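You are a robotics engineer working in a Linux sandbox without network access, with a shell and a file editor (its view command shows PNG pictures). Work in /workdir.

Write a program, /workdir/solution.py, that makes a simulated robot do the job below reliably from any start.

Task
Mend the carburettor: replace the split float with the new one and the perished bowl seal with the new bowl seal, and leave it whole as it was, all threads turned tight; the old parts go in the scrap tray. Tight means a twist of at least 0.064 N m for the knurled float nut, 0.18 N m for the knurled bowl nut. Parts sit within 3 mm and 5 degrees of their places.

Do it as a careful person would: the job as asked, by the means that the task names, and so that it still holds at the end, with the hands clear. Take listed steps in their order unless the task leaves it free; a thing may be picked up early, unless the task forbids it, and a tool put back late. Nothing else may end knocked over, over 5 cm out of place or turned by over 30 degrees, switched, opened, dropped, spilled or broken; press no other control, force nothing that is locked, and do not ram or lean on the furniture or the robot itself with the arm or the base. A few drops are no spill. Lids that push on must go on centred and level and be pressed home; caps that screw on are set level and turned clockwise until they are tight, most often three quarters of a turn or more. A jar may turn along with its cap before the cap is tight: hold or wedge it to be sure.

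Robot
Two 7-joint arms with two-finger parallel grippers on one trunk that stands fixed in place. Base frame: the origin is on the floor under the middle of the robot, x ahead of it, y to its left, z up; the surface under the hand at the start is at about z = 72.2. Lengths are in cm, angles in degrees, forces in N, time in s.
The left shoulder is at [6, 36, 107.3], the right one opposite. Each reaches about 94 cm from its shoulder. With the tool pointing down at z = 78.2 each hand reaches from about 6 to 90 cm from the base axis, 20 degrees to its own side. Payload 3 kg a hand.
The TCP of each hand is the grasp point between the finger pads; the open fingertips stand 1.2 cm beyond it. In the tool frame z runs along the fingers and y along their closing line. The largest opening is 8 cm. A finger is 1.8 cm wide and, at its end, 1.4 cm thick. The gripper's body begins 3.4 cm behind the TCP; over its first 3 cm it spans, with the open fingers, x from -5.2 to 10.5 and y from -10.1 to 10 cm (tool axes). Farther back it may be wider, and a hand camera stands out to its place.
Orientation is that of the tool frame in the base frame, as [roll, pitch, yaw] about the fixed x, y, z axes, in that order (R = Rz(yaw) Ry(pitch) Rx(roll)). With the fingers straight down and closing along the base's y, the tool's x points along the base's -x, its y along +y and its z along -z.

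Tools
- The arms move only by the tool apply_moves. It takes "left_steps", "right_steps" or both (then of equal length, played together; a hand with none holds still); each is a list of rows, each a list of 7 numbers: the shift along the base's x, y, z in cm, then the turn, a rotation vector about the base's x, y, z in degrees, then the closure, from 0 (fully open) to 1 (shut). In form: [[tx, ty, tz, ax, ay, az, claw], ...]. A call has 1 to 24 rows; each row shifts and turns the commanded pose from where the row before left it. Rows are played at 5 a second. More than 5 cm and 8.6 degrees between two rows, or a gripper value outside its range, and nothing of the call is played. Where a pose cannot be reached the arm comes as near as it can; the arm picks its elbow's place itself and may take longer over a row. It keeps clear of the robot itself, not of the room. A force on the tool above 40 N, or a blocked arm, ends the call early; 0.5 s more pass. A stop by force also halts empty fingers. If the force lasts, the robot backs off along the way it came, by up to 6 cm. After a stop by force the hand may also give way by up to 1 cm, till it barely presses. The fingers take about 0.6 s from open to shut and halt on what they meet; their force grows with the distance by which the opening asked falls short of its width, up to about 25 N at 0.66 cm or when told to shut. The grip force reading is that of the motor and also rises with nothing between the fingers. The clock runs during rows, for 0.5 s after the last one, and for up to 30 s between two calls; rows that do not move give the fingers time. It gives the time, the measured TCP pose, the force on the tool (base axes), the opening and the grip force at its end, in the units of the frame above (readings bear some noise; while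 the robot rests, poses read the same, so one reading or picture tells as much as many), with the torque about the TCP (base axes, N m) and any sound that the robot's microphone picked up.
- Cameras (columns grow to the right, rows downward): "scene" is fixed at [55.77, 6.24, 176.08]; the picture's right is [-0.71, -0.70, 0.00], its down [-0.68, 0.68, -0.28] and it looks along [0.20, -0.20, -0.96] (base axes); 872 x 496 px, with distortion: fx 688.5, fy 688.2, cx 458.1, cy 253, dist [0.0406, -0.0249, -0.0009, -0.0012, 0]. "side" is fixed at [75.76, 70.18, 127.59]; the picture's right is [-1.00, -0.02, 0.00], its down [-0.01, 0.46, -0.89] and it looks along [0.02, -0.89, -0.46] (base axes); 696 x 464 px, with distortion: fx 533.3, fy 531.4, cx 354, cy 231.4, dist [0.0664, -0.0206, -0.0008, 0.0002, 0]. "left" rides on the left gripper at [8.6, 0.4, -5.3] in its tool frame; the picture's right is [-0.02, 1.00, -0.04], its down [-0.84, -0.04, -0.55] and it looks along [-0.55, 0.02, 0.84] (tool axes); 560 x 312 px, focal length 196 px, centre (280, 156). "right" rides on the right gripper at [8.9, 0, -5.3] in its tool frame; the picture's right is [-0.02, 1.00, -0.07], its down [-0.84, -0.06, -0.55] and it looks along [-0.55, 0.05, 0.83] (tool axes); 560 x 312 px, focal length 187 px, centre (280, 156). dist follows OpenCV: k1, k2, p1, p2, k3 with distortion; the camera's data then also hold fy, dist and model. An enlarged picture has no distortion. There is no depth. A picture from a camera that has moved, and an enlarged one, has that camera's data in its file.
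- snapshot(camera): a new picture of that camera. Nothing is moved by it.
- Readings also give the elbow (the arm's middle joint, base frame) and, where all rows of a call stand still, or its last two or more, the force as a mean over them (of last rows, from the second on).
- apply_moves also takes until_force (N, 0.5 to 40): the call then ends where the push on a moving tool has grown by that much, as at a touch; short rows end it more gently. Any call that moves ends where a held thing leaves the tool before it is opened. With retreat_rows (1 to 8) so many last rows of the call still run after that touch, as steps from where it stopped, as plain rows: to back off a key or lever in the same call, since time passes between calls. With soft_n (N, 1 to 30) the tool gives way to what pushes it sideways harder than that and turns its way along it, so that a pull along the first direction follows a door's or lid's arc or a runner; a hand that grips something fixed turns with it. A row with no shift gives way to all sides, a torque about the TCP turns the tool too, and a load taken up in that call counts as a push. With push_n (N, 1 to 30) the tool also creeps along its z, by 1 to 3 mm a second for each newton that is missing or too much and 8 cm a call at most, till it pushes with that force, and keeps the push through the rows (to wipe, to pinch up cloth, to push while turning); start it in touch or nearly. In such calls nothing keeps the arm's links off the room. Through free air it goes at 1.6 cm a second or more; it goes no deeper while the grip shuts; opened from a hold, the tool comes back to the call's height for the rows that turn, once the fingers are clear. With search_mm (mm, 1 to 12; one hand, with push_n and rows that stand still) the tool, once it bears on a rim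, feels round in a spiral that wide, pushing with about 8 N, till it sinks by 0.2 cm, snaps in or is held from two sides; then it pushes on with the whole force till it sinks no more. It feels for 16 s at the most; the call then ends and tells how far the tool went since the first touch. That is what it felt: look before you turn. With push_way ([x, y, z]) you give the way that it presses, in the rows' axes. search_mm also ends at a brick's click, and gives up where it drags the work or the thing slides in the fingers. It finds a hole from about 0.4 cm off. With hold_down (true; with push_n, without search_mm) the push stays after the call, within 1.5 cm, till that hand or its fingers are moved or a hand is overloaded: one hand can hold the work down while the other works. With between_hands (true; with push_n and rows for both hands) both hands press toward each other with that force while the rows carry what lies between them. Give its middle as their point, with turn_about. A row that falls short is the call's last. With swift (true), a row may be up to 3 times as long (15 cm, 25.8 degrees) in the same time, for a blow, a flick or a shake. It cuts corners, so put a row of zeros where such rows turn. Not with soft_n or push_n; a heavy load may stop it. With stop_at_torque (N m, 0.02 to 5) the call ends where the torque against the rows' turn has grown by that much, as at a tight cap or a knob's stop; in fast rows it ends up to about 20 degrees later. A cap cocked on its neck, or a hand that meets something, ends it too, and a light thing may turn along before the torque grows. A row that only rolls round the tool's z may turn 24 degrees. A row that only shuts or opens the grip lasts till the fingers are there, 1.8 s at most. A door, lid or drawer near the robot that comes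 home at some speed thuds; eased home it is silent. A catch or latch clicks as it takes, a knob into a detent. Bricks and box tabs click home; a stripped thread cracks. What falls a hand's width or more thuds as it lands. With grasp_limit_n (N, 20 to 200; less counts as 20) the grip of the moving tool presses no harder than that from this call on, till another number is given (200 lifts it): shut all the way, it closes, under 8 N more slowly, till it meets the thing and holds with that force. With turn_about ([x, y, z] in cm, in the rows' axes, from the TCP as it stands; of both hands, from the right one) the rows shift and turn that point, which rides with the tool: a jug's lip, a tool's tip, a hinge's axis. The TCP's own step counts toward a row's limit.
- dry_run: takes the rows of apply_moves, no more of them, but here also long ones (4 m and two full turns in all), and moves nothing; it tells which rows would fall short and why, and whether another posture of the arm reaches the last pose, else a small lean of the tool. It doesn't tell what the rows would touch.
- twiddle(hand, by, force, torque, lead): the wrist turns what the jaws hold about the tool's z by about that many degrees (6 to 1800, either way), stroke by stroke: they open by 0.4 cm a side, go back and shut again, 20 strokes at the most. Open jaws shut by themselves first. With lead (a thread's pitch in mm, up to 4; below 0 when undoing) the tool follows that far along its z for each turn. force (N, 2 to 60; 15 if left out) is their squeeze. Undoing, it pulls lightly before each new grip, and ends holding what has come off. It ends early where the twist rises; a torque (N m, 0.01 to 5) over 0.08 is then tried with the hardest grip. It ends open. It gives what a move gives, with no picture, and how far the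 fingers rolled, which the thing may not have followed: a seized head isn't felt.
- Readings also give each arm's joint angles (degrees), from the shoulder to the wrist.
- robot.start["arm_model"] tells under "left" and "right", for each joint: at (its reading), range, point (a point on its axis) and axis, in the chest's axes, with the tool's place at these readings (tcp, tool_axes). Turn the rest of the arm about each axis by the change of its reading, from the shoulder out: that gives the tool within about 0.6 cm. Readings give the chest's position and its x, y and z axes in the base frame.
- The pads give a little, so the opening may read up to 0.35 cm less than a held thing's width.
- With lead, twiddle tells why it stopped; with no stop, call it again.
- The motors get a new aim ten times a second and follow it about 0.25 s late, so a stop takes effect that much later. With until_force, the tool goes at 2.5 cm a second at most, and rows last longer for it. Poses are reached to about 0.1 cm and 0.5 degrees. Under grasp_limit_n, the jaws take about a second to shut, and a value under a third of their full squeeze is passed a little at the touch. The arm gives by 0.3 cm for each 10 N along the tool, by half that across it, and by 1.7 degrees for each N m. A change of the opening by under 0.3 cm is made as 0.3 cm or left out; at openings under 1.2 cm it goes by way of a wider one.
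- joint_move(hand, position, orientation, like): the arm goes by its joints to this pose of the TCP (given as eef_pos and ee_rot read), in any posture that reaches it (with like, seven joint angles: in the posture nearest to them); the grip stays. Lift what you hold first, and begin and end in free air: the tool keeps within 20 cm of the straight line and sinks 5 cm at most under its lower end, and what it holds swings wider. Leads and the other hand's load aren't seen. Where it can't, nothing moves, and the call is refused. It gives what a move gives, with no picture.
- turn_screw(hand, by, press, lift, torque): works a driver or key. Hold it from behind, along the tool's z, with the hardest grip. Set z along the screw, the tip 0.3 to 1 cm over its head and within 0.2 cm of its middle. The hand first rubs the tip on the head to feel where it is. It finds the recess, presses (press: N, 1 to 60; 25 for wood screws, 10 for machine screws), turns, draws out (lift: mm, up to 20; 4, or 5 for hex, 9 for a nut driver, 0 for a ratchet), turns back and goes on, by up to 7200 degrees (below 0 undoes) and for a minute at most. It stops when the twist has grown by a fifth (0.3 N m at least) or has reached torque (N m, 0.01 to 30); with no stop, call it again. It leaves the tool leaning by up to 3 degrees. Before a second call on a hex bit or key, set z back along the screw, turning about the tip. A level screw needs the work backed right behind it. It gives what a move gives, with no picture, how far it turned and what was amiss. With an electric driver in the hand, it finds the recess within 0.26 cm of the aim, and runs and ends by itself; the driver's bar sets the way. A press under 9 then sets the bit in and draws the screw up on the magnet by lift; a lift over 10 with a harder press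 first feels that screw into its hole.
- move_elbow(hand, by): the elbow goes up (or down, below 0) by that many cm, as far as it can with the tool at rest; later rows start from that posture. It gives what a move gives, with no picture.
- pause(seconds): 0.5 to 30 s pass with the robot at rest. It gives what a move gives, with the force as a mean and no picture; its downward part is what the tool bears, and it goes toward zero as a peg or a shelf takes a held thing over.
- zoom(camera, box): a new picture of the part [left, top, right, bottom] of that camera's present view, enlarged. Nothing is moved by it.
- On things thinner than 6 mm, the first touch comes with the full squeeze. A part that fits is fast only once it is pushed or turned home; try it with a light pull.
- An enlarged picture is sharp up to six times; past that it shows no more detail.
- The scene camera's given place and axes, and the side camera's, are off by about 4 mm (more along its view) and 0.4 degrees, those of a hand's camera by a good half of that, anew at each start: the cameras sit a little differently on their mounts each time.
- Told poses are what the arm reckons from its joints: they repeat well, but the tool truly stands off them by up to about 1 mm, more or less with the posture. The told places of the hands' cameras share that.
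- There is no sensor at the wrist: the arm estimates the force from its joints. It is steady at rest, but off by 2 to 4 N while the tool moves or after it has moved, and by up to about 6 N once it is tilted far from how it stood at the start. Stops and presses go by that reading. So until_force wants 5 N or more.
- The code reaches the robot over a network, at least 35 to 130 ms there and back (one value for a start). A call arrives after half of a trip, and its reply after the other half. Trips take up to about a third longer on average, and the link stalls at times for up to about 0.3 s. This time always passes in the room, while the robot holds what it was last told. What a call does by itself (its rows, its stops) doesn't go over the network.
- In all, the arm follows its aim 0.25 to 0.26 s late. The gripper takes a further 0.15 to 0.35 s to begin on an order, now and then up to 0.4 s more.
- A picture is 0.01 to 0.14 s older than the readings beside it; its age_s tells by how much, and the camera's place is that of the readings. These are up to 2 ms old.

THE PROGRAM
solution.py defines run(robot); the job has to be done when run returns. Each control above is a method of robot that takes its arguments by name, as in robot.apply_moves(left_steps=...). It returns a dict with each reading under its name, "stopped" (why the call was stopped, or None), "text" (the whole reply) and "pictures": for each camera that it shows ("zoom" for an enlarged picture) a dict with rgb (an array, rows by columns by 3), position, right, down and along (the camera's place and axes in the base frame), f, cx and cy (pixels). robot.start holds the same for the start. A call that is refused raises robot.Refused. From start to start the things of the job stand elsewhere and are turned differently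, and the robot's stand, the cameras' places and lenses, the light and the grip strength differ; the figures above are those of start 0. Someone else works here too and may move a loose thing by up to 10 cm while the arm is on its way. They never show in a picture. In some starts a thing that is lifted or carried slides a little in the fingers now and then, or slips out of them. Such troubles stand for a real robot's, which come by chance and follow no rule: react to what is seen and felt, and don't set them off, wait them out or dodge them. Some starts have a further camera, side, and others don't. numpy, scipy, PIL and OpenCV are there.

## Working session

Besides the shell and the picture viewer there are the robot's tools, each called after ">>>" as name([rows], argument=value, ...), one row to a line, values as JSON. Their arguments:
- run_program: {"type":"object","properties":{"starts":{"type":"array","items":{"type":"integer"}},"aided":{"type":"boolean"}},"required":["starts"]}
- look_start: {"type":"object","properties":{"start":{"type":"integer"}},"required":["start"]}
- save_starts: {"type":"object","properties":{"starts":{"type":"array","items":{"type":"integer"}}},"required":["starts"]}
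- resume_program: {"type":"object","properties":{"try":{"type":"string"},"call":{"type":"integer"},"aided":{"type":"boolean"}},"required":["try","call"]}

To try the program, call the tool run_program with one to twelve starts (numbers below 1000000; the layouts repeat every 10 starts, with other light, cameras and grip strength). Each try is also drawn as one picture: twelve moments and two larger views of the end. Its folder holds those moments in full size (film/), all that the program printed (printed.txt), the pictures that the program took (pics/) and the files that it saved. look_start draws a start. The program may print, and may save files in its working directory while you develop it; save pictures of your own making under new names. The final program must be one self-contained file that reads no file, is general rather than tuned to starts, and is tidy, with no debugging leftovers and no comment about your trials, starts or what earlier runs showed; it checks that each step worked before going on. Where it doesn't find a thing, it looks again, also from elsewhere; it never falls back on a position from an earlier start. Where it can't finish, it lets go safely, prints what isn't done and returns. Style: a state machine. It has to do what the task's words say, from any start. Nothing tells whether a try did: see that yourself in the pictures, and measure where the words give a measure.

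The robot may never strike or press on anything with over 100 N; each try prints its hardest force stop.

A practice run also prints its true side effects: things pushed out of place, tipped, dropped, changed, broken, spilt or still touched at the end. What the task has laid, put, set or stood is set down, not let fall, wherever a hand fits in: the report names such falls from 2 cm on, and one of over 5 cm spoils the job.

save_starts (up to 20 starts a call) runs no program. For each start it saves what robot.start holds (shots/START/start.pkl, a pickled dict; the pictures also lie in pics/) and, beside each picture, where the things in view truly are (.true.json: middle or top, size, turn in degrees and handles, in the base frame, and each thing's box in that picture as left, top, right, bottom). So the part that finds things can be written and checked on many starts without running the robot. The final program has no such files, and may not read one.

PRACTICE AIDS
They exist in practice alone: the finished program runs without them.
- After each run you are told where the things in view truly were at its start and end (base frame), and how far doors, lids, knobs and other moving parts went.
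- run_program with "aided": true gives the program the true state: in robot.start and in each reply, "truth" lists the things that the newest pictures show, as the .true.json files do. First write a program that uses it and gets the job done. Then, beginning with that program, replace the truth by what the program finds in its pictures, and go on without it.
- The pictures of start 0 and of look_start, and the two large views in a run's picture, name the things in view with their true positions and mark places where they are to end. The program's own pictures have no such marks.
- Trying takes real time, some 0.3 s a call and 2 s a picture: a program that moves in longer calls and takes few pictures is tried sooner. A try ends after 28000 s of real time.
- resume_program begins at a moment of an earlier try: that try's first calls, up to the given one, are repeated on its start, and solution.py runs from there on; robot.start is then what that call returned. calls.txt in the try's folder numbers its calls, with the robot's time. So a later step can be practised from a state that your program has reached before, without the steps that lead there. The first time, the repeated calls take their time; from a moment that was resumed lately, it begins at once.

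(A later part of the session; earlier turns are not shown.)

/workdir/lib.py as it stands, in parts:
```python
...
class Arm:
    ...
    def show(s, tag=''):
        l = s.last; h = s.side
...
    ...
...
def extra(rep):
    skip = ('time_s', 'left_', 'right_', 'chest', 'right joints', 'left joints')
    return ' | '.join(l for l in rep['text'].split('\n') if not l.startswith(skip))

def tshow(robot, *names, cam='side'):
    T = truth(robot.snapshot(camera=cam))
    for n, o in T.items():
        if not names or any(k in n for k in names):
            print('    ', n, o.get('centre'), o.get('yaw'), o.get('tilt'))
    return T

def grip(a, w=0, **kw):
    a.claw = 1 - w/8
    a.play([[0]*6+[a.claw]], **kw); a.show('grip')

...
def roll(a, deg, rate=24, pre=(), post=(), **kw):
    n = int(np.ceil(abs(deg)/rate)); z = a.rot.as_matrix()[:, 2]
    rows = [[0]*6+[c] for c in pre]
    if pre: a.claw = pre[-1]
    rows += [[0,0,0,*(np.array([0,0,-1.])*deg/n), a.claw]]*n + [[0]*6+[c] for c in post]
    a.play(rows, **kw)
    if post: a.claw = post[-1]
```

>>> resume_program(try="019_start0", call=165, aided=true)

```text
start 0: the program ran to its end; ended at 628 s after 45 calls; force stops 0; side effects: carb keeper is still touched; picture: runs/020_start0/film.png
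truly, at the start (base frame, cm): new bowl seal middle [72.4, -37.3, 72.4], turned -91.0 degrees; new float middle [78.5, -31.0, 73.0], turned -96.0 degrees; float bowl middle [71.2, -14.6, 80.7], turned -105.0 degrees; knurled bowl nut middle [71.2, -14.6, 83.9], turned 50.0 degrees; perished bowl seal middle [71.2, -14.6, 78.6], turned -105.0 degrees; carb scrap top [88.2, 11.3, 72.6], turned -113.0 degrees
truly, at the end (base frame, cm): new bowl seal middle [71.2, -14.6, 78.7], turned -91.0 degrees; new float middle [71.2, -14.7, 80.1], turned -96.0 degrees; float bowl middle [62.1, -36.1, 74.1], turned -104.0 degrees; fibre washer middle [60.0, -17.9, 72.4], turned -106.0 degrees; knurled float nut middle [71.2, -14.6, 82.4], turned -13.0 degrees; knurled bowl nut middle [60.1, -26.0, 73.0], turned -136.0 degrees; split float middle [60.2, -3.0, 73.0], turned -105.0 degrees; perished bowl seal middle [70.0, -0.2, 72.4], turned -100.0 degrees; carb scrap top [88.2, 11.3, 72.6], turned -113.0 degrees; scrap tray middle [88.2, 11.3, 73.3], turned -113.0 degrees; leaflet middle [104.8, -11.9, 85.1], turned -111.0 degrees
 t 581.1 p [71.28, -14.58, 80.34] Fz 14.9 Tz 0.16 w 4.51 g 0.0 
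78.95659787233754
     new bowl seal [71.3, -14.6, 78.7] -91.0 3
 t 583.4 p [71.3, -14.56, 80.34] Fz 22.6 Tz 0.13 w 4.51 g 0.0 
78.95659787233754
     new bowl seal [71.3, -14.6, 78.7] -91.0 3
 t 585.5 p [71.32, -14.56, 80.34] Fz 27.8 Tz 0.2 w 4.51 g 0.1 
78.95659787233754
     new bowl seal [71.3, -14.6, 78.7] -91.0 3
 t 586.5 p [71.22, -14.63, 80.84] Fz -0.5 Tz -0.02 w 4.51 g 0.1 
     new bowl seal [71.2, -14.6, 78.7] -91.0 2
grip t 593.0 p [78.48, -30.99, 73.8] Fz 0.9 Tz -0.11 w 3.81 g 24.7 
 t 599.2 p [71.15, -14.67, 83.97] Fz 1.8 Tz 0.19 w 3.81 g 25.4 
     new float [71.1, -14.7, 83.1] -96.0 0
 t 602.3 p [71.23, -14.68, 80.92] Fz 1.4 Tz 0.07 w 3.81 g 24.7 stopped in row 12 : the force on the tool changed by as much as was asked
     new float [71.2, -14.7, 80.1] -96.0 0
grip t 603.5 p [71.23, -14.68, 80.92] Fz 1.4 Tz 0.08 w 5.01 g 0.0 
     new float [71.2, -14.7, 80.1] -96.0 0
grip t 609.5 p [59.99, -10.93, 73.52] Fz -0.5 Tz -0.06 w 1.76 g 24.8 
 t 620.4 p [71.21, -14.67, 83.99] Fz 1.0 Tz -0.04 w 1.76 g 25.0 
     knurled float nut [71.1, -14.7, 83.1] -85.0 0
 t 622.2 p [71.22, -14.64, 83.35] Fz 1.7 Tz 0.0 w 1.76 g 24.7 stopped in row 6 : the force on the tool changed by as much as was asked
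     knurled float nut [71.2, -14.6, 82.5] -85.0 0
roll t 626.4 p [71.18, -14.64, 83.23] Fz 2.6 Tz 0.06 w 1.76 g 24.7 
     knurled float nut [71.2, -14.6, 82.4] -13.0 0
pull t 628.1 p [71.18, -14.64, 83.23] Fz -0.3 Tz 0.1 w 1.76 g 25.0 stopped in row 5 : the force on the tool changed by as much as was asked
     knurled float nut [71.2, -14.6, 82.4] -13.0 0
```

```bash
cd /workdir; d=$(ls -d runs/* | tail -1); tail -12 $d/calls.txt | grep -v -e snap -e zoom | tr '\n' ';'
```

```text
199 617.7 s apply_moves;200 618.5 s apply_moves;201 620.4 s apply_moves;203 622.2 s apply_moves;207 626.4 s apply_moves;209 628.1 s apply_moves;
```

```bash
cd /workdir && cat > e15.py <<'EOF'
def run(robot):
    a = Arm(robot, 'right')
    c = np.array([71.17, -14.64, 0]); tz = 72.2
    op = 1-2.7/8
    a.show(); print(a.yaw, a.last['right_joint angles'])
    grip(a, 2.7)
    z = 83.3
    for k in range(5):
        a.go(c+[0,0,z]); roll(a, -288); 
        roll(a, 288, pre=[1], stop_at_torque=0.06); a.show('stroke'); print(round(a.yaw)); tshow(robot, 'float nut', cam='right')
        grip(a, 2.7)
        z -= 0.114
    a.go(c+[0,0,z], 100)
    for k in range(3):
        a.last = robot.twiddle(hand='right', by=1440, force=25, lead=1.4, torque=0.1); a.show('tw'); print(extra(a.last), a.yaw)
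        tshow(robot, 'float nut', cam='right')
        if a.last['stopped']: break
    for tq in (0.1, 0.15, 0.2, 0.3, 0.5):
        a.last = robot.twiddle(hand='right', by=360, force=25, lead=1.4, torque=tq); print(tq, a.last['time_s'], extra(a.last), round(a.yaw))
        tshow(robot, 'float nut', cam='right')
EOF
cat lib.py e15.py > solution.py
```

```text
(no output)
```

>>> resume_program(try="020_start0", call=209, aided=true)

```text
start 0: the program ran to its end; ended at 900 s after 42 calls; force stops 0; side effects: the hand isn't clear of carb float; picture: runs/021_start0/film.png
truly, at the start (base frame, cm): new bowl seal middle [72.4, -37.3, 72.4], turned -91.0 degrees; new float middle [78.5, -31.0, 73.0], turned -96.0 degrees; float bowl middle [71.2, -14.6, 80.7], turned -105.0 degrees; knurled bowl nut middle [71.2, -14.6, 83.9], turned 50.0 degrees; perished bowl seal middle [71.2, -14.6, 78.6], turned -105.0 degrees; carb scrap top [88.2, 11.3, 72.6], turned -113.0 degrees
truly, at the end (base frame, cm): new bowl seal middle [71.2, -14.6, 78.7], turned -91.0 degrees; new float middle [71.1, -14.6, 80.1], turned -33.0 degrees; float bowl middle [62.1, -36.1, 74.1], turned -104.0 degrees; fibre washer middle [60.0, -17.9, 72.4], turned -106.0 degrees; knurled float nut middle [71.2, -14.6, 81.5], turned -64.0 degrees; knurled bowl nut middle [60.1, -26.0, 73.0], turned -136.0 degrees; split float middle [60.2, -3.0, 73.0], turned -105.0 degrees; perished bowl seal middle [70.0, -0.2, 72.4], turned -100.0 degrees; carb scrap top [88.2, 11.3, 72.6], turned -113.0 degrees; scrap tray middle [88.2, 11.3, 73.3], turned -113.0 degrees; leaflet middle [104.8, -11.9, 85.1], turned -111.0 degrees
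1.17, -14.63, 83.2] Fz 0.0 Tz 0.1 w 2.75 g 0.1 
stroke t 635.6 p [71.23, -14.66, 83.32] Fz -0.4 Tz 0.08 w 1.78 g 24.6 stopped in row 3 : the torque grew by the amount asked
193
     knurled float nut [71.2, -14.6, 82.3] -21.0 0
grip t 637.1 p [71.23, -14.65, 83.33] Fz -0.5 Tz 0.07 w 2.69 g 0.1 
stroke t 641.4 p [71.18, -14.64, 83.15] Fz 1.1 Tz 0.03 w 1.78 g 25.1 stopped in row 3 : the torque grew by the amount asked
252
     knurled float nut [71.2, -14.6, 82.3] -24.0 0
grip t 642.6 p [71.17, -14.64, 83.15] Fz 0.7 Tz 0.02 w 2.69 g 0.1 
stroke t 648.2 p [71.16, -14.66, 82.97] Fz -0.4 Tz 0.22 w 1.76 g 25.2 stopped in row 13 : the torque grew by the amount asked
-17
     knurled float nut [71.2, -14.6, 82.2] 57.0 0
grip t 649.4 p [71.16, -14.66, 82.97] Fz -0.3 Tz 0.21 w 2.75 g 0.0 
stroke t 655.6 p [71.18, -14.64, 82.9] Fz 0.7 Tz -0.06 w 1.78 g 25.4 stopped in row 9 : the torque grew by the amount asked
115
     knurled float nut [71.2, -14.6, 82.2] -89.0 0
grip t 656.8 p [71.18, -14.64, 82.9] Fz 0.6 Tz -0.05 w 2.69 g 0.1 
stroke t 661.6 p [71.18, -14.66, 82.83] Fz 0.3 Tz 0.0 w 1.76 g 24.4 stopped in row 6 : the torque grew by the amount asked
181
     knurled float nut [71.2, -14.6, 82.1] -167.0 0
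grip t 662.6 p [71.18, -14.66, 82.84] Fz 0.3 Tz 0.01 w 2.75 g 0.0 
tw t 732.6 p [71.24, -14.76, 82.22] Fz 0.2 Tz -0.1 w 2.86 g 0.0 fingers rolled: 1050.0 | strokes: 7
fingers rolled: 1050.0 | strokes: 7 -50.40052359691478
     knurled float nut [71.2, -14.6, 81.7] -133.0 0
tw t 790.9 p [71.15, -14.72, 82.11] Fz -0.3 Tz -0.01 w 2.86 g 0.1 fingers rolled: 619.0 | strokes: 6 | stopped: the twist at the wrist rose to the torque asked for
fingers rolled: 619.0 | strokes: 6 | stopped: the twist at the wrist rose to the torque asked for 78.20314169313829
     knurled float nut [71.2, -14.6, 81.5] -57.0 0
0.1 802.5 fingers rolled: 2.0 | strokes: 2 | stopped: the twist at the wrist rose to the torque asked for 74
     knurled float nut [71.2, -14.6, 81.5] -61.0 0
0.15 814.1 fingers rolled: 2.0 | strokes: 2 | stopped: the twist at the wrist rose to the torque asked for 69
     knurled float nut [71.2, -14.6, 81.5] -64.0 0
0.2 829.5 fingers rolled: 52.0 | strokes: 2 | stopped: the twist at the wrist rose to the torque asked for 68
     knurled float nut [71.2, -14.6, 81.5] -64.0 0
0.3 860.6 fingers rolled: 360.0 | strokes: 4 68
     knurled float nut [71.2, -14.6, 81.5] -64.0 0
0.5 899.7 fingers rolled: 360.0 | strokes: 6 68
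     knurled float nut [71.2, -14.6, 81.5] -64.0 0
```

```bash
cd /workdir; d=$(ls -d runs/* | tail -1); head -c 1200 $d/printed.txt; echo; tail -22 $d/calls.txt | grep -v -e snap -e zoom | tr '\n' ';'
```

```text
 t 629.2 p [71.17, -14.63, 83.2] Fz -0.1 Tz 0.09 w 1.76 g 25.1 
-88.3 [33.4, 43.0, -17.7, 94.0, 16.8, 45.7, 96.6]
grip t 630.3 p [71.17, -14.63, 83.2] Fz 0.0 Tz 0.1 w 2.75 g 0.1 
stroke t 635.6 p [71.23, -14.66, 83.32] Fz -0.4 Tz 0.08 w 1.78 g 24.6 stopped in row 3 : the torque grew by the amount asked
193
     knurled float nut [71.2, -14.6, 82.3] -21.0 0
grip t 637.1 p [71.23, -14.65, 83.33] Fz -0.5 Tz 0.07 w 2.69 g 0.1 
stroke t 641.4 p [71.18, -14.64, 83.15] Fz 1.1 Tz 0.03 w 1.78 g 25.1 stopped in row 3 : the torque grew by the amount asked
252
     knurled float nut [71.2, -14.6, 82.3] -24.0 0
grip t 642.6 p [71.17, -14.64, 83.15] Fz 0.7 Tz 0.02 w 2.69 g 0.1 
stroke t 648.2 p [71.16, -14.66, 82.97] Fz -0.4 Tz 0.22 w 1.76 g 25.2 stopped in row 13 : the torque grew by the amount asked
-17
     knurled float nut [71.2, -14.6, 82.2] 57.0 0
grip t 649.4 p [71.16, -14.66, 82.97] Fz -0.3 Tz 0.21 w 2.75 g 0.0 
stroke t 655.6 p [71.18, -14.64, 82.9] Fz 0.7 Tz -0.06 w 1.78 g 25.4 stopped in row 9 : the torque grew by the amount asked
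115
     knurled float nut [71.2, -14.6, 82.2] -89.0 0
grip t 656.8 p [71.18, -14.64, 82.9] Fz 0.6 Tz -0.05 w 2.69 g 0.1 
stroke t 661.6 p [71.18, -14.66, 
231 656.8 s apply_moves;232 657.5 s apply_moves;233 659.5 s apply_moves;234 661.6 s apply_moves;236 662.6 s apply_moves;237 665.3 s apply_moves;238 732.6 s twiddle;240 790.9 s twiddle;242 802.5 s twiddle;244 814.1 s twiddle;246 829.5 s twiddle;248 860.6 s twiddle;250 899.7 s twiddle;
```

```bash
cd /workdir && ls && cat lib.py && cat mont.py && ls runs && ls shots/0 shots/0/pics
```

```text
e1.py
e10.py
e11.py
e12.py
e13.py
e14.py
e15.py
e2.py
e3.py
e4.py
e5.py
e6.py
e7.py
e8.py
e9.py
lib.py
mont.py
pics
runs
shots
solution.py
start0
v
import numpy as np, cv2, pickle, json
from scipy.spatial.transform import Rotation as Rot

def project(pic, P):
    P = np.atleast_2d(np.asarray(P, float)) - pic['position']
    z = P @ np.asarray(pic['along']); x = P @ np.asarray(pic['right']) / z; y = P @ np.asarray(pic['down']) / z
    d = pic.get('dist')
    if d is not None:
        k1, k2, p1, p2, k3 = d
        r2 = x*x + y*y; g = 1 + k1*r2 + k2*r2*r2 + k3*r2**3
        x, y = x*g + 2*p1*x*y + p2*(r2+2*x*x), y*g + p1*(r2+2*y*y) + 2*p2*x*y
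    return np.stack([pic['cx'] + pic['f']*x, pic['cy'] + pic.get('fy', pic['f'])*y], -1)

def down(yaw, tilt=0, roll=0):
    return Rot.from_euler('ZYX', [yaw, -tilt, roll], degrees=True) * Rot.from_matrix(np.diag([-1., 1, -1]))

class Arm:
    def __init__(s, robot, side):
        s.r = robot; s.side = side; s.last = robot.pause(seconds=0.5)
        s.claw = 1 if s.last[side+'_gripper_force'] > 10 else 1 - s.last[side+'_width']/8
        s.sh = np.array([6, 36 if side == 'left' else -36.])
    @property
    def pos(s): return np.array(s.last[s.side+'_eef_pos'], float)
    @property
    def rot(s): return Rot.from_euler('xyz', s.last[s.side+'_ee_rot'], degrees=True)
    @property
    def width(s): return s.last[s.side+'_width']
    @property
    def force(s): return np.array(s.last[s.side+'_ft_force'])
    @property
    def yaw(s):
        y = s.rot.as_matrix()[:, 1]; a = np.degrees(np.arctan2(-y[0], y[1]))
        d = s.pos[:2] - s.sh; h = np.degrees(np.arctan2(d[1], d[0]))
        q = s.last[s.side+'_joint angles']; q7 = q[6] + q[4]*np.cos(np.radians(q[5]))
        est = h - q7 if s.side == 'right' else h + q7
        return a + 360*round((est-a)/360)
    @property
    def tilt(s):
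        z = (Rot.from_euler('z', -s.yaw, degrees=True)*s.rot).as_matrix()[:, 2]
        return np.degrees(np.arctan2(z[0], -z[2]))
    def show(s, tag=''):
        l = s.last; h = s.side
        print(tag, 't', l['time_s'], 'p', l[h+'_eef_pos'], 'Fz', l[h+'_ft_force'][2], 'Tz', l[h+'_torque'][2], 'w', l[h+'_width'], 'g', l[h+'_gripper_force'], extra(l).replace('(right hand)','').split(';')[0][:100])
    def play(s, rows, **kw):
        s.last = s.r.apply_moves(**{s.side+'_steps': [list(map(float, r)) for r in rows]}, **kw)
        return s.last
    def go(s, p=None, yaw=None, tilt=0, roll=0, w=None, step=3.0, settle=0, check=True, **kw):
        p = s.pos if p is None else np.array(p, float); y0, t0 = s.yaw, s.tilt; r0 = (s.rot*down(0).inv()).as_euler('ZYX', degrees=True)[2]
        yaw = y0 if yaw is None else yaw
        if w is not None: s.claw = 1 - w/8
        d = p - s.pos
        n = int(max(1, np.ceil(np.linalg.norm(d)/step), np.ceil(np.linalg.norm([yaw-y0, tilt-t0, roll-r0])/7.5)))
        Rs = [s.rot] + [down(y0+(yaw-y0)*k/n, t0+(tilt-t0)*k/n, r0+(roll-r0)*k/n) for k in range(1, n+1)]
        rows = [[*(d/n), *(b*a.inv()).as_rotvec(degrees=True), s.claw] for a, b in zip(Rs, Rs[1:])] + [[0]*6+[s.claw]]*settle
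        for i in range(0, len(rows), 24):
            s.play(rows[i:i+24], **kw)
            if s.last['stopped']: break
        if check and 'until_force' not in kw and np.linalg.norm(s.pos-p) > 0.6:
            s.show('SHORT'); raise RuntimeError('short')
        return s.last

def truth(rep):
    t = rep['truth']
    if isinstance(t, dict): t = t['things']
    return {o['name']: o for o in t}

def zoom_at(robot, cam, pic, P, half, aspect=1.0):
    c = project(pic, P)[0]
    dist = (np.asarray(P) - pic['position']) @ np.asarray(pic['along'])
    h = half * pic['f'] / dist
    H, W = pic['rgb'].shape[:2]
    box = [int(max(0, c[0]-h*aspect)), int(max(0, c[1]-h)), int(min(W, c[0]+h*aspect)), int(min(H, c[1]+h))]
    return robot.zoom(camera=cam, box=box)

def extra(rep):
    skip = ('time_s', 'left_', 'right_', 'chest', 'right joints', 'left joints')
    return ' | '.join(l for l in rep['text'].split('\n') if not l.startswith(skip))

def tshow(robot, *names, cam='side'):
    T = truth(robot.snapshot(camera=cam))
    for n, o in T.items():
        if not names or any(k in n for k in names):
            print('    ', n, o.get('centre'), o.get('yaw'), o.get('tilt'))
    return T

def grip(a, w=0, **kw):
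    a.claw = 1 - w/8
    a.play([[0]*6+[a.claw]], **kw); a.show('grip')

def hz(robot, a, P, half):
    r = robot.snapshot(camera=a.side)
    return zoom_at(robot, a.side, r['pictures'][a.side], P, half)

def roll(a, deg, rate=24, pre=(), post=(), **kw):
    n = int(np.ceil(abs(deg)/rate)); z = a.rot.as_matrix()[:, 2]
    rows = [[0]*6+[c] for c in pre]
    if pre: a.claw = pre[-1]
    rows += [[0,0,0,*(np.array([0,0,-1.])*deg/n), a.claw]]*n + [[0]*6+[c] for c in post]
    a.play(rows, **kw)
    if post: a.claw = post[-1]
import sys,cv2,numpy as np,os
def mont(files,out='v/a.png',cols=2,w=None,labels=None):
    ims=[cv2.imread(f) if isinstance(f,str) else f for f in files]
    if w: ims=[cv2.resize(i,(w,int(i.shape[0]*w/i.shape[1])),interpolation=cv2.INTER_AREA if w<i.shape[1] else cv2.INTER_CUBIC) for i in ims]
    H=max(i.shape[0] for i in ims);W=max(i.shape[1] for i in ims)
    rows=(len(ims)+cols-1)//cols
    o=np.zeros((rows*H,cols*W,3),np.uint8)
    for k,i in enumerate(ims):
        i=i.copy()
        if i.ndim==2: i=cv2.cvtColor(i,cv2.COLOR_GRAY2BGR)
        t=labels[k] if labels else (os.path.basename(files[k])[:-4] if isinstance(files[k],str) else '')
        cv2.putText(i,t,(3,14),0,0.5,(0,255,255),1)
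        o[k//cols*H:k//cols*H+i.shape[0],k%cols*W:k%cols*W+i.shape[1]]=i
    cv2.imwrite(out,o)
if __name__=='__main__':
    cols=int(sys.argv[1]);w=int(sys.argv[2]) or None
    mont(sys.argv[3:],cols=cols,w=w)
002_start0
003_start0
004_start0
005_start0
006_start0
007_start0
008_start0
009_start0
010_start0
011_start0
012_start0
013_start0
014_start0
015_start0
016_start0
017_start0
018_start0
019_start0
020_start0
021_start0
shots/0:
pics
start.pkl

shots/0/pics:
000_left.json
000_left.png
000_left.true.json
000_right.json
000_right.png
000_right.true.json
000_scene.json
000_scene.png
000_scene.true.json
000_side.json
000_side.png
000_side.true.json
```

```bash
cd /workdir && for i in 10 11 12 13 14 15; do echo "=== e$i"; cat e$i.py; done
```

```text
=== e10
def run(robot):
    r = robot.snapshot(camera='side'); P = r['pictures']
    P.update(robot.snapshot(camera='scene')['pictures'])
    a = Arm(robot, 'right')
    c = np.array([71.2, -14.66, 0]); Y, TL = 165, -33
    R = down(Y, TL); off = -R.apply([0.2, 0, 0.6])
    grip(a, 6.5)
    a.go(c+off+[0,0,78.6], Y, TL)
    grip(a, 0); tshow(robot, 'perished', cam='right')
    u = np.array([np.cos(np.radians(-15)), np.sin(np.radians(-15)), 0])
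    for z, d in ((80.7, 0), (80.7, 1.0), (80.0, 1.1), (79.9, 1.6), (79.6, 1.65)):
        a.go(c+off+[0,0,z]+u*d, Y, TL, step=0.3, until_force=10); a.show(); tshow(robot, 'perished', cam='right')
    zoom_at(robot, 'side', P['side'], c+[1,0,79.5], 3.5)
    grip(a, 6.5); tshow(robot, 'perished', cam='right')
    a.go(c+off+[0,0,83], Y, TL); 
    hz(robot, a, c+[1,0,79], 3.5); tshow(robot, 'perished', cam='right')
    a.go(c+off+[0,0,87], Y, TL); 
    a.go(c+[0,0,86], 75, 0); 
    hz(robot, a, c+[1,0,79], 3.5);
    zoom_at(robot, 'side', P['side'], c+[1,0,79.5], 3.5)
    a.go(c+[0,0,81.5], 75, 0); 
    hz(robot, a, c+[1,0,79], 3.5);
    a.go(c+[0,0,86], 75, 0); 
=== e11
def run(robot):
    r = robot.snapshot(camera='side'); P = r['pictures']
    a = Arm(robot, 'right')
    c = np.array([71.15, -14.70, 0]); Y, TL = 165+50, -33
    R = down(Y, TL); off = -R.apply([0.55, 0, -0.6])
    grip(a, 6.0)
    a.go(a.pos+[0,0,2.5], 190, TL)
    a.go(c+off+[0,0,82], Y, TL)
    a.go(c+off+[0,0,78.6], Y, TL, step=0.3, until_force=6); a.show()
    hz(robot, a, c+[0,0,79], 4.5)
    grip(a, 0); tshow(robot, 'perished', cam='right')
    hz(robot, a, c+[0,0,79], 4.5)
    a.go(c+off+[0,0,82], Y, TL, step=0.4); a.show(); tshow(robot, 'perished', cam='right')
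    hz(robot, a, a.pos, 4.5)
    a.play([[0,0,4,0,0,0,1]]*2+[[0,0,0,0,0,0,1]]*3); a.show(); tshow(robot, 'perished', cam='right')
    hz(robot, a, a.pos, 4.5)
    zoom_at(robot, 'side', P['side'], a.pos, 4.5)
=== e12
def run(robot):
    r = robot.snapshot(camera='side'); P = r['pictures']
    a = Arm(robot, 'right')
    c = np.array([71.17, -14.64, 0]); Y, TL = 165+50, -33
    a.go([70, 0, 89], Y, TL); a.go([70, 0, 75], Y, TL); a.go([70, 0, 73], Y, TL, step=0.2, until_force=5); a.show(); tshow(robot, 'perished', cam='right')
    grip(a, 6.5); tshow(robot, 'perished', cam='right')
    a.go([70, 0, 90], Y, TL)
    s = np.array([72.4, -37.3, 0])
    a.go(s+[0,0,90], 180); a.go(s+[0,0,75]); a.go(s+[0,0,73], step=0.2, until_force=5); a.show(); a.go(s+[0,0,73.5]); a.show()
    grip(a, 0); a.go(s+[0,0,88]); tshow(robot, 'new bowl', cam='right'); a.show()
    hz(robot, a, a.pos-[0,0,1], 4.5)
    a.go(c+[0,0,88]); a.go(c+[0,0,86]); a.show();tshow(robot, 'new bowl', cam='right'); hz(robot, a, a.pos-[0,0,1], 4.5)
    a.go(c+[0,0,83], step=0.3, until_force=6); a.show();tshow(robot, 'new bowl', cam='right'); hz(robot, a, a.pos-[0,0,1], 4.5)
    a.go(c+[0,0,80.7], step=0.3, until_force=6); a.show();tshow(robot, 'new bowl', cam='right'); hz(robot, a, a.pos-[0,0,1], 4.5)
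    for w in (3, 4, 6.5):
        grip(a, w); tshow(robot, 'new bowl', cam='right'); hz(robot, a, a.pos-[0,0,1], 4.5)
    a.go(c+[0,0,87]); tshow(robot, 'new bowl', cam='right'); hz(robot, a, c+[0,0,79], 3.5)
    zoom_at(robot, 'side', P['side'], c+[0,0,79], 3)
=== e13
def run(robot):
    r = robot.snapshot(camera='side'); P = r['pictures']
    a = Arm(robot, 'right')
    c = np.array([71.17, -14.64, 0])
    s = np.array([72.4, -37.3, 0]); Y = 90
    # tool y points to -x at yaw 90; grip the wall on the +y side
    g = down(Y).apply([0, 2.38, 0])
    a.go(s+g+[0,0,80], 180, w=2.0); a.go(s+g+[0,0,80], Y); a.go(s+g+[0,0,75]); a.go(s+g+[0,0,73.5], step=0.3, until_force=5); a.show()
    grip(a, 0); a.go(s+g+[0,0,88]); tshow(robot, 'new bowl', cam='right'); a.show()
    hz(robot, a, a.pos-g-[0,0,1], 4)
    RL = -13
    R = down(Y, 0, RL); print(R.as_matrix()[:,2]); off = -R.apply([0, -2.38, 1.05])
    a.go(c+off+[0,0,87], Y, 0, RL); a.go(c+off+[0,0,85], Y, 0, RL); a.show();tshow(robot, 'new bowl', cam='right'); hz(robot, a, a.pos-off, 4)
    for z in (82, 80.8, 79.9):
        a.go(c+off+[0,0,z], Y, 0, RL, step=0.25, until_force=6); a.show();tshow(robot, 'new bowl', cam='right'); hz(robot, a, a.pos-off, 4)
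    zoom_at(robot, 'side', P['side'], c+[0,0,81], 4)
    grip(a, 0.9); tshow(robot, 'new bowl', cam='right'); hz(robot, a, a.pos-off, 4)
    a.go(c+off+[0,0,86], Y, 0, RL, step=0.5); tshow(robot, 'new bowl', cam='right'); hz(robot, a, c+[0,0,79], 3.5)
    zoom_at(robot, 'side', P['side'], c+[0,0,79], 3)
=== e14
def run(robot):
    r = robot.snapshot(camera='side'); P = r['pictures']
    a = Arm(robot, 'right')
    c = np.array([71.17, -14.64, 0]); tz = 72.2
    Y, TL = 20, 25
    R = down(Y, TL); off = -R.apply([0.7, 0, 1.2])
    for f in (15, 22, 29):
        a.play([[0]*6+[a.claw]]*8, push_n=f, push_way=[0,0,-1]); a.show(); print((a.pos-off)[2]); tshow(robot, 'new bowl', cam='right')
    hz(robot, a, c+[0,0,79], 3.5)
    a.go(c+off+[0,0,81], Y, TL, check=False); a.show(); tshow(robot, 'new bowl', cam='right'); a.go(c+off+[0,0,87], Y, TL)
    s = np.array([78.5, -31.0, 0])
    a.go(s+[0,0,88], 0, w=6); a.go(s+[0,0,76]); a.go(s+[0,0,73.8]); grip(a, 0); a.go(s+[0,0,88])
    a.go(c+[0,0,88], 0); a.go(c+[0,0,86.5]); a.go(c+[0,0,84], step=0.4, until_force=6); a.show(); tshow(robot, 'new float', cam='right')
    a.go(c+[0,0,80.5], step=0.3, until_force=6); a.show(); tshow(robot, 'new float', cam='right')
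    grip(a, 5); tshow(robot, 'new float', cam='right'); a.go(c+[0,0,88])
    s = np.array([60, -11.0, 0])
    a.go(s+[0,0,88], 0, w=3.5); a.go(s+[0,0,76]); a.go(s+[0,0,73.55]); grip(a, 0); a.go(s+[0,0,88])
    a.go(c+[0,0,88], 200); a.go(c+[0,0,86.5]); a.go(c+[0,0,84], step=0.4, until_force=6); a.show(); tshow(robot, 'float nut', cam='right')
    a.go(c+[0,0,82], step=0.15, until_force=6); a.show(); tshow(robot, 'float nut', cam='right')
    hz(robot, a, c+[0,0,82], 3)
    roll(a, 288, push_n=5); a.show('roll'); tshow(robot, 'float nut', cam='right')
    a.go(a.pos+[0,0,0.5], step=0.1, until_force=6); a.show('pull'); tshow(robot, 'float nut', cam='right')
=== e15
def run(robot):
    a = Arm(robot, 'right')
    c = np.array([71.17, -14.64, 0]); tz = 72.2
    op = 1-2.7/8
    a.show(); print(a.yaw, a.last['right_joint angles'])
    grip(a, 2.7)
    z = 83.3
    for k in range(5):
        a.go(c+[0,0,z]); roll(a, -288); 
        roll(a, 288, pre=[1], stop_at_torque=0.06); a.show('stroke'); print(round(a.yaw)); tshow(robot, 'float nut', cam='right')
        grip(a, 2.7)
        z -= 0.114
    a.go(c+[0,0,z], 100)
    for k in range(3):
        a.last = robot.twiddle(hand='right', by=1440, force=25, lead=1.4, torque=0.1); a.show('tw'); print(extra(a.last), a.yaw)
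        tshow(robot, 'float nut', cam='right')
        if a.last['stopped']: break
    for tq in (0.1, 0.15, 0.2, 0.3, 0.5):
        a.last = robot.twiddle(hand='right', by=360, force=25, lead=1.4, torque=tq); print(tq, a.last['time_s'], extra(a.last), round(a.yaw))
        tshow(robot, 'float nut', cam='right')
```

View /workdir/start0/pics/000_scene.png

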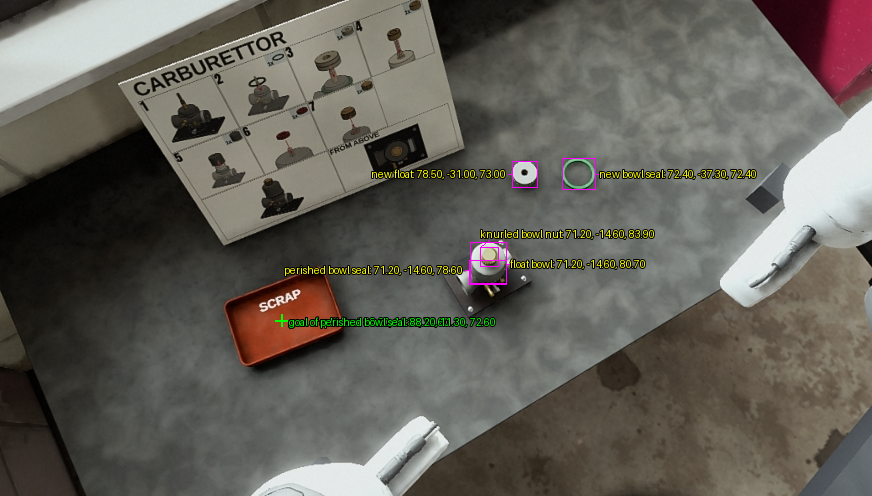

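```bash
cd /workdir && cat shots/0/pics/000_scene.true.json | head -150; cat shots/0/pics/000_right.json; ls runs/021_start0 runs/020_start0/pics runs/018_start0/pics
```

```text
{"time_s": 0.0, "things": [{"name": "new bowl seal", "centre": [72.4, -37.3, 72.4], "size": [5.3, 5.3, 0.4], "yaw": -91.0, "tilt": 0, "foot_top_z": [72.2, 72.6], "box": [562, 158, 595, 189]}, {"name": "new float", "centre": [78.5, -31.0, 73.0], "size": [3.9, 3.9, 1.5], "yaw": -96.0, "tilt": 0, "foot_top_z": [72.2, 73.7], "box": [512, 161, 537, 187]}, {"name": "float bowl", "centre": [71.2, -14.6, 80.7], "size": [5.1, 5.1, 3.9], "yaw": -105.0, "tilt": 0, "foot_top_z": [78.7, 82.6], "box": [470, 242, 506, 283]}, {"name": "knurled bowl nut", "centre": [71.2, -14.6, 83.9], "size": [2.4, 2.4, 1.5], "yaw": 50.0, "tilt": 0, "foot_top_z": [83.1, 84.6], "box": [480, 247, 498, 266]}, {"name": "perished bowl seal", "centre": [71.2, -14.6, 78.6], "size": [5.3, 5.3, 0.4], "yaw": -105.0, "tilt": 0, "foot_top_z": [78.4, 78.8], "box": [469, 260, 506, 284]}, {"name": "carb scrap", "top": [88.2, 11.3, 72.6], "size": [15.2, 9.9], "yaw": -113.0}]}{"position": [38.5, -31.27, 113.38], "right": [0.0171, 0.9971, 0.0737], "down": [0.8359, -0.0547, 0.5462], "along": [0.5487, 0.0523, -0.8344], "f": 186.7, "cx": 280.0, "cy": 156.0, "age_s": 0.028}runs/018_start0/pics:
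151_side.json
151_side.png
159_right.json
159_right.png
160_right.json
160_right.png
161_zoom.json
161_zoom.png
165_right.json
165_right.png
166_right.json
166_right.png
167_zoom.json
167_zoom.png
169_right.json
169_right.png
170_right.json
170_right.png
171_zoom.json
171_zoom.png
173_right.json
173_right.png
174_right.json
174_right.png
175_zoom.json
175_zoom.png
177_right.json
177_right.png
178_right.json
178_right.png
179_zoom.json
179_zoom.png
180_zoom.json
180_zoom.png
182_right.json
182_right.png
183_right.json
183_right.png
184_zoom.json
184_zoom.png
186_right.json
186_right.png
187_right.json
187_right.png
188_zoom.json
188_zoom.png
189_zoom.json
189_zoom.png

runs/020_start0/pics:
195_side.json
195_side.png
198_right.json
198_right.png
200_right.json
200_right.png
202_right.json
202_right.png
203_right.json
203_right.png
204_zoom.json
204_zoom.png
206_right.json
206_right.png
217_right.json
217_right.png
219_right.json
219_right.png
221_right.json
221_right.png
232_right.json
232_right.png
234_right.json
234_right.png
235_right.json
235_right.png
236_zoom.json
236_zoom.png
239_right.json
239_right.png
241_right.json
241_right.png

runs/021_start0:
calls.txt
film
film.png
pics
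printed.txt
solution.py
```

```bash
cd /workdir && python3 mont.py 3 560 runs/018_start0/pics/160_right.png runs/018_start0/pics/161_zoom.png runs/018_start0/pics/166_right.png runs/018_start0/pics/167_zoom.png runs/018_start0/pics/179_zoom.png runs/018_start0/pics/187_right.png runs/018_start0/pics/188_zoom.png runs/020_start0/pics/204_zoom.png runs/020_start0/pics/236_zoom.png; ls runs/002_start0/pics runs/003_start0/pics runs/004_start0/pics runs/005_start0/pics runs/006_start0/pics runs/007_start0/pics | tr '\n' ' '
```

```text
runs/002_start0/pics: 000_left.json 000_left.png 000_right.json 000_right.png 000_scene.json 000_scene.png 000_side.json 000_side.png 001_zoom.json 001_zoom.png 002_zoom.json 002_zoom.png 003_zoom.json 003_zoom.png 005_right.json 005_right.png 006_zoom.json 006_zoom.png 008_right.json 008_right.png 009_zoom.json 009_zoom.png 010_zoom.json 010_zoom.png  runs/003_start0/pics: 000_left.json 000_left.png 000_right.json 000_right.png 000_scene.json 000_scene.png 000_side.json 000_side.png 005_side.json 005_side.png 006_zoom.json 006_zoom.png 009_side.json 009_side.png 010_zoom.json 010_zoom.png 013_side.json 013_side.png 014_zoom.json 014_zoom.png 017_side.json 017_side.png 018_zoom.json 018_zoom.png 021_side.json 021_side.png 022_zoom.json 022_zoom.png 025_side.json 025_side.png 026_zoom.json 026_zoom.png 028_zoom.json 028_zoom.png 029_right.json 029_right.png 030_zoom.json 030_zoom.png 031_side.json 031_side.png  runs/004_start0/pics: 026_side.json 026_side.png 029_side.json 029_side.png 031_zoom.json 031_zoom.png 032_right.json 032_right.png 033_zoom.json 033_zoom.png 034_side.json 034_side.png  runs/005_start0/pics: 032_side.json 032_side.png 036_right.json 036_right.png 045_zoom.json 045_zoom.png 047_right.json 047_right.png 048_zoom.json 048_zoom.png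 049_right.json 049_right.png 055_right.json 055_right.png 062_zoom.json 062_zoom.png 063_right.json 063_right.png 064_zoom.json 064_zoom.png 065_side.json 065_side.png 073_zoom.json 073_zoom.png 074_right.json 074_right.png 075_zoom.json 075_zoom.png 076_side.json 076_side.png  runs/006_start0/pics: 032_side.json 032_side.png 065_zoom.json 065_zoom.png 066_right.json 066_right.png 067_zoom.json 067_zoom.png 068_side.json 068_side.png 072_side.json 072_side.png 075_side.json 075_side.png 078_side.json 078_side.png 080_zoom.json 080_zoom.png 081_right.json 081_right.png 082_zoom.json 082_zoom.png 083_side.json 083_side.png  runs/007_start0/pics: 081_side.json 081_side.png 092_zoom.json 092_zoom.png 094_right.json 094_right.png 095_zoom.json 095_zoom.png 103_right.json 103_right.png 104_zoom.json 104_zoom.png 105_zoom.json 105_zoom.png 109_right.json 109_right.png 110_zoom.json 110_zoom.png 111_right.json 111_right.png 113_right.json 113_right.png 114_zoom.json 114_zoom.png 115_right.json 115_right.png 117_right.json 117_right.png 118_zoom.json 118_zoom.png 119_right.json 119_right.png 121_right.json 121_right.png 122_zoom.json 122_zoom.png 123_right.json 123_right.png 125_right.json 125_right.png 126_zoom.json 126_zoom.png 127_right.json 127_right.png 128_zoom.json 128_zoom.png 
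```

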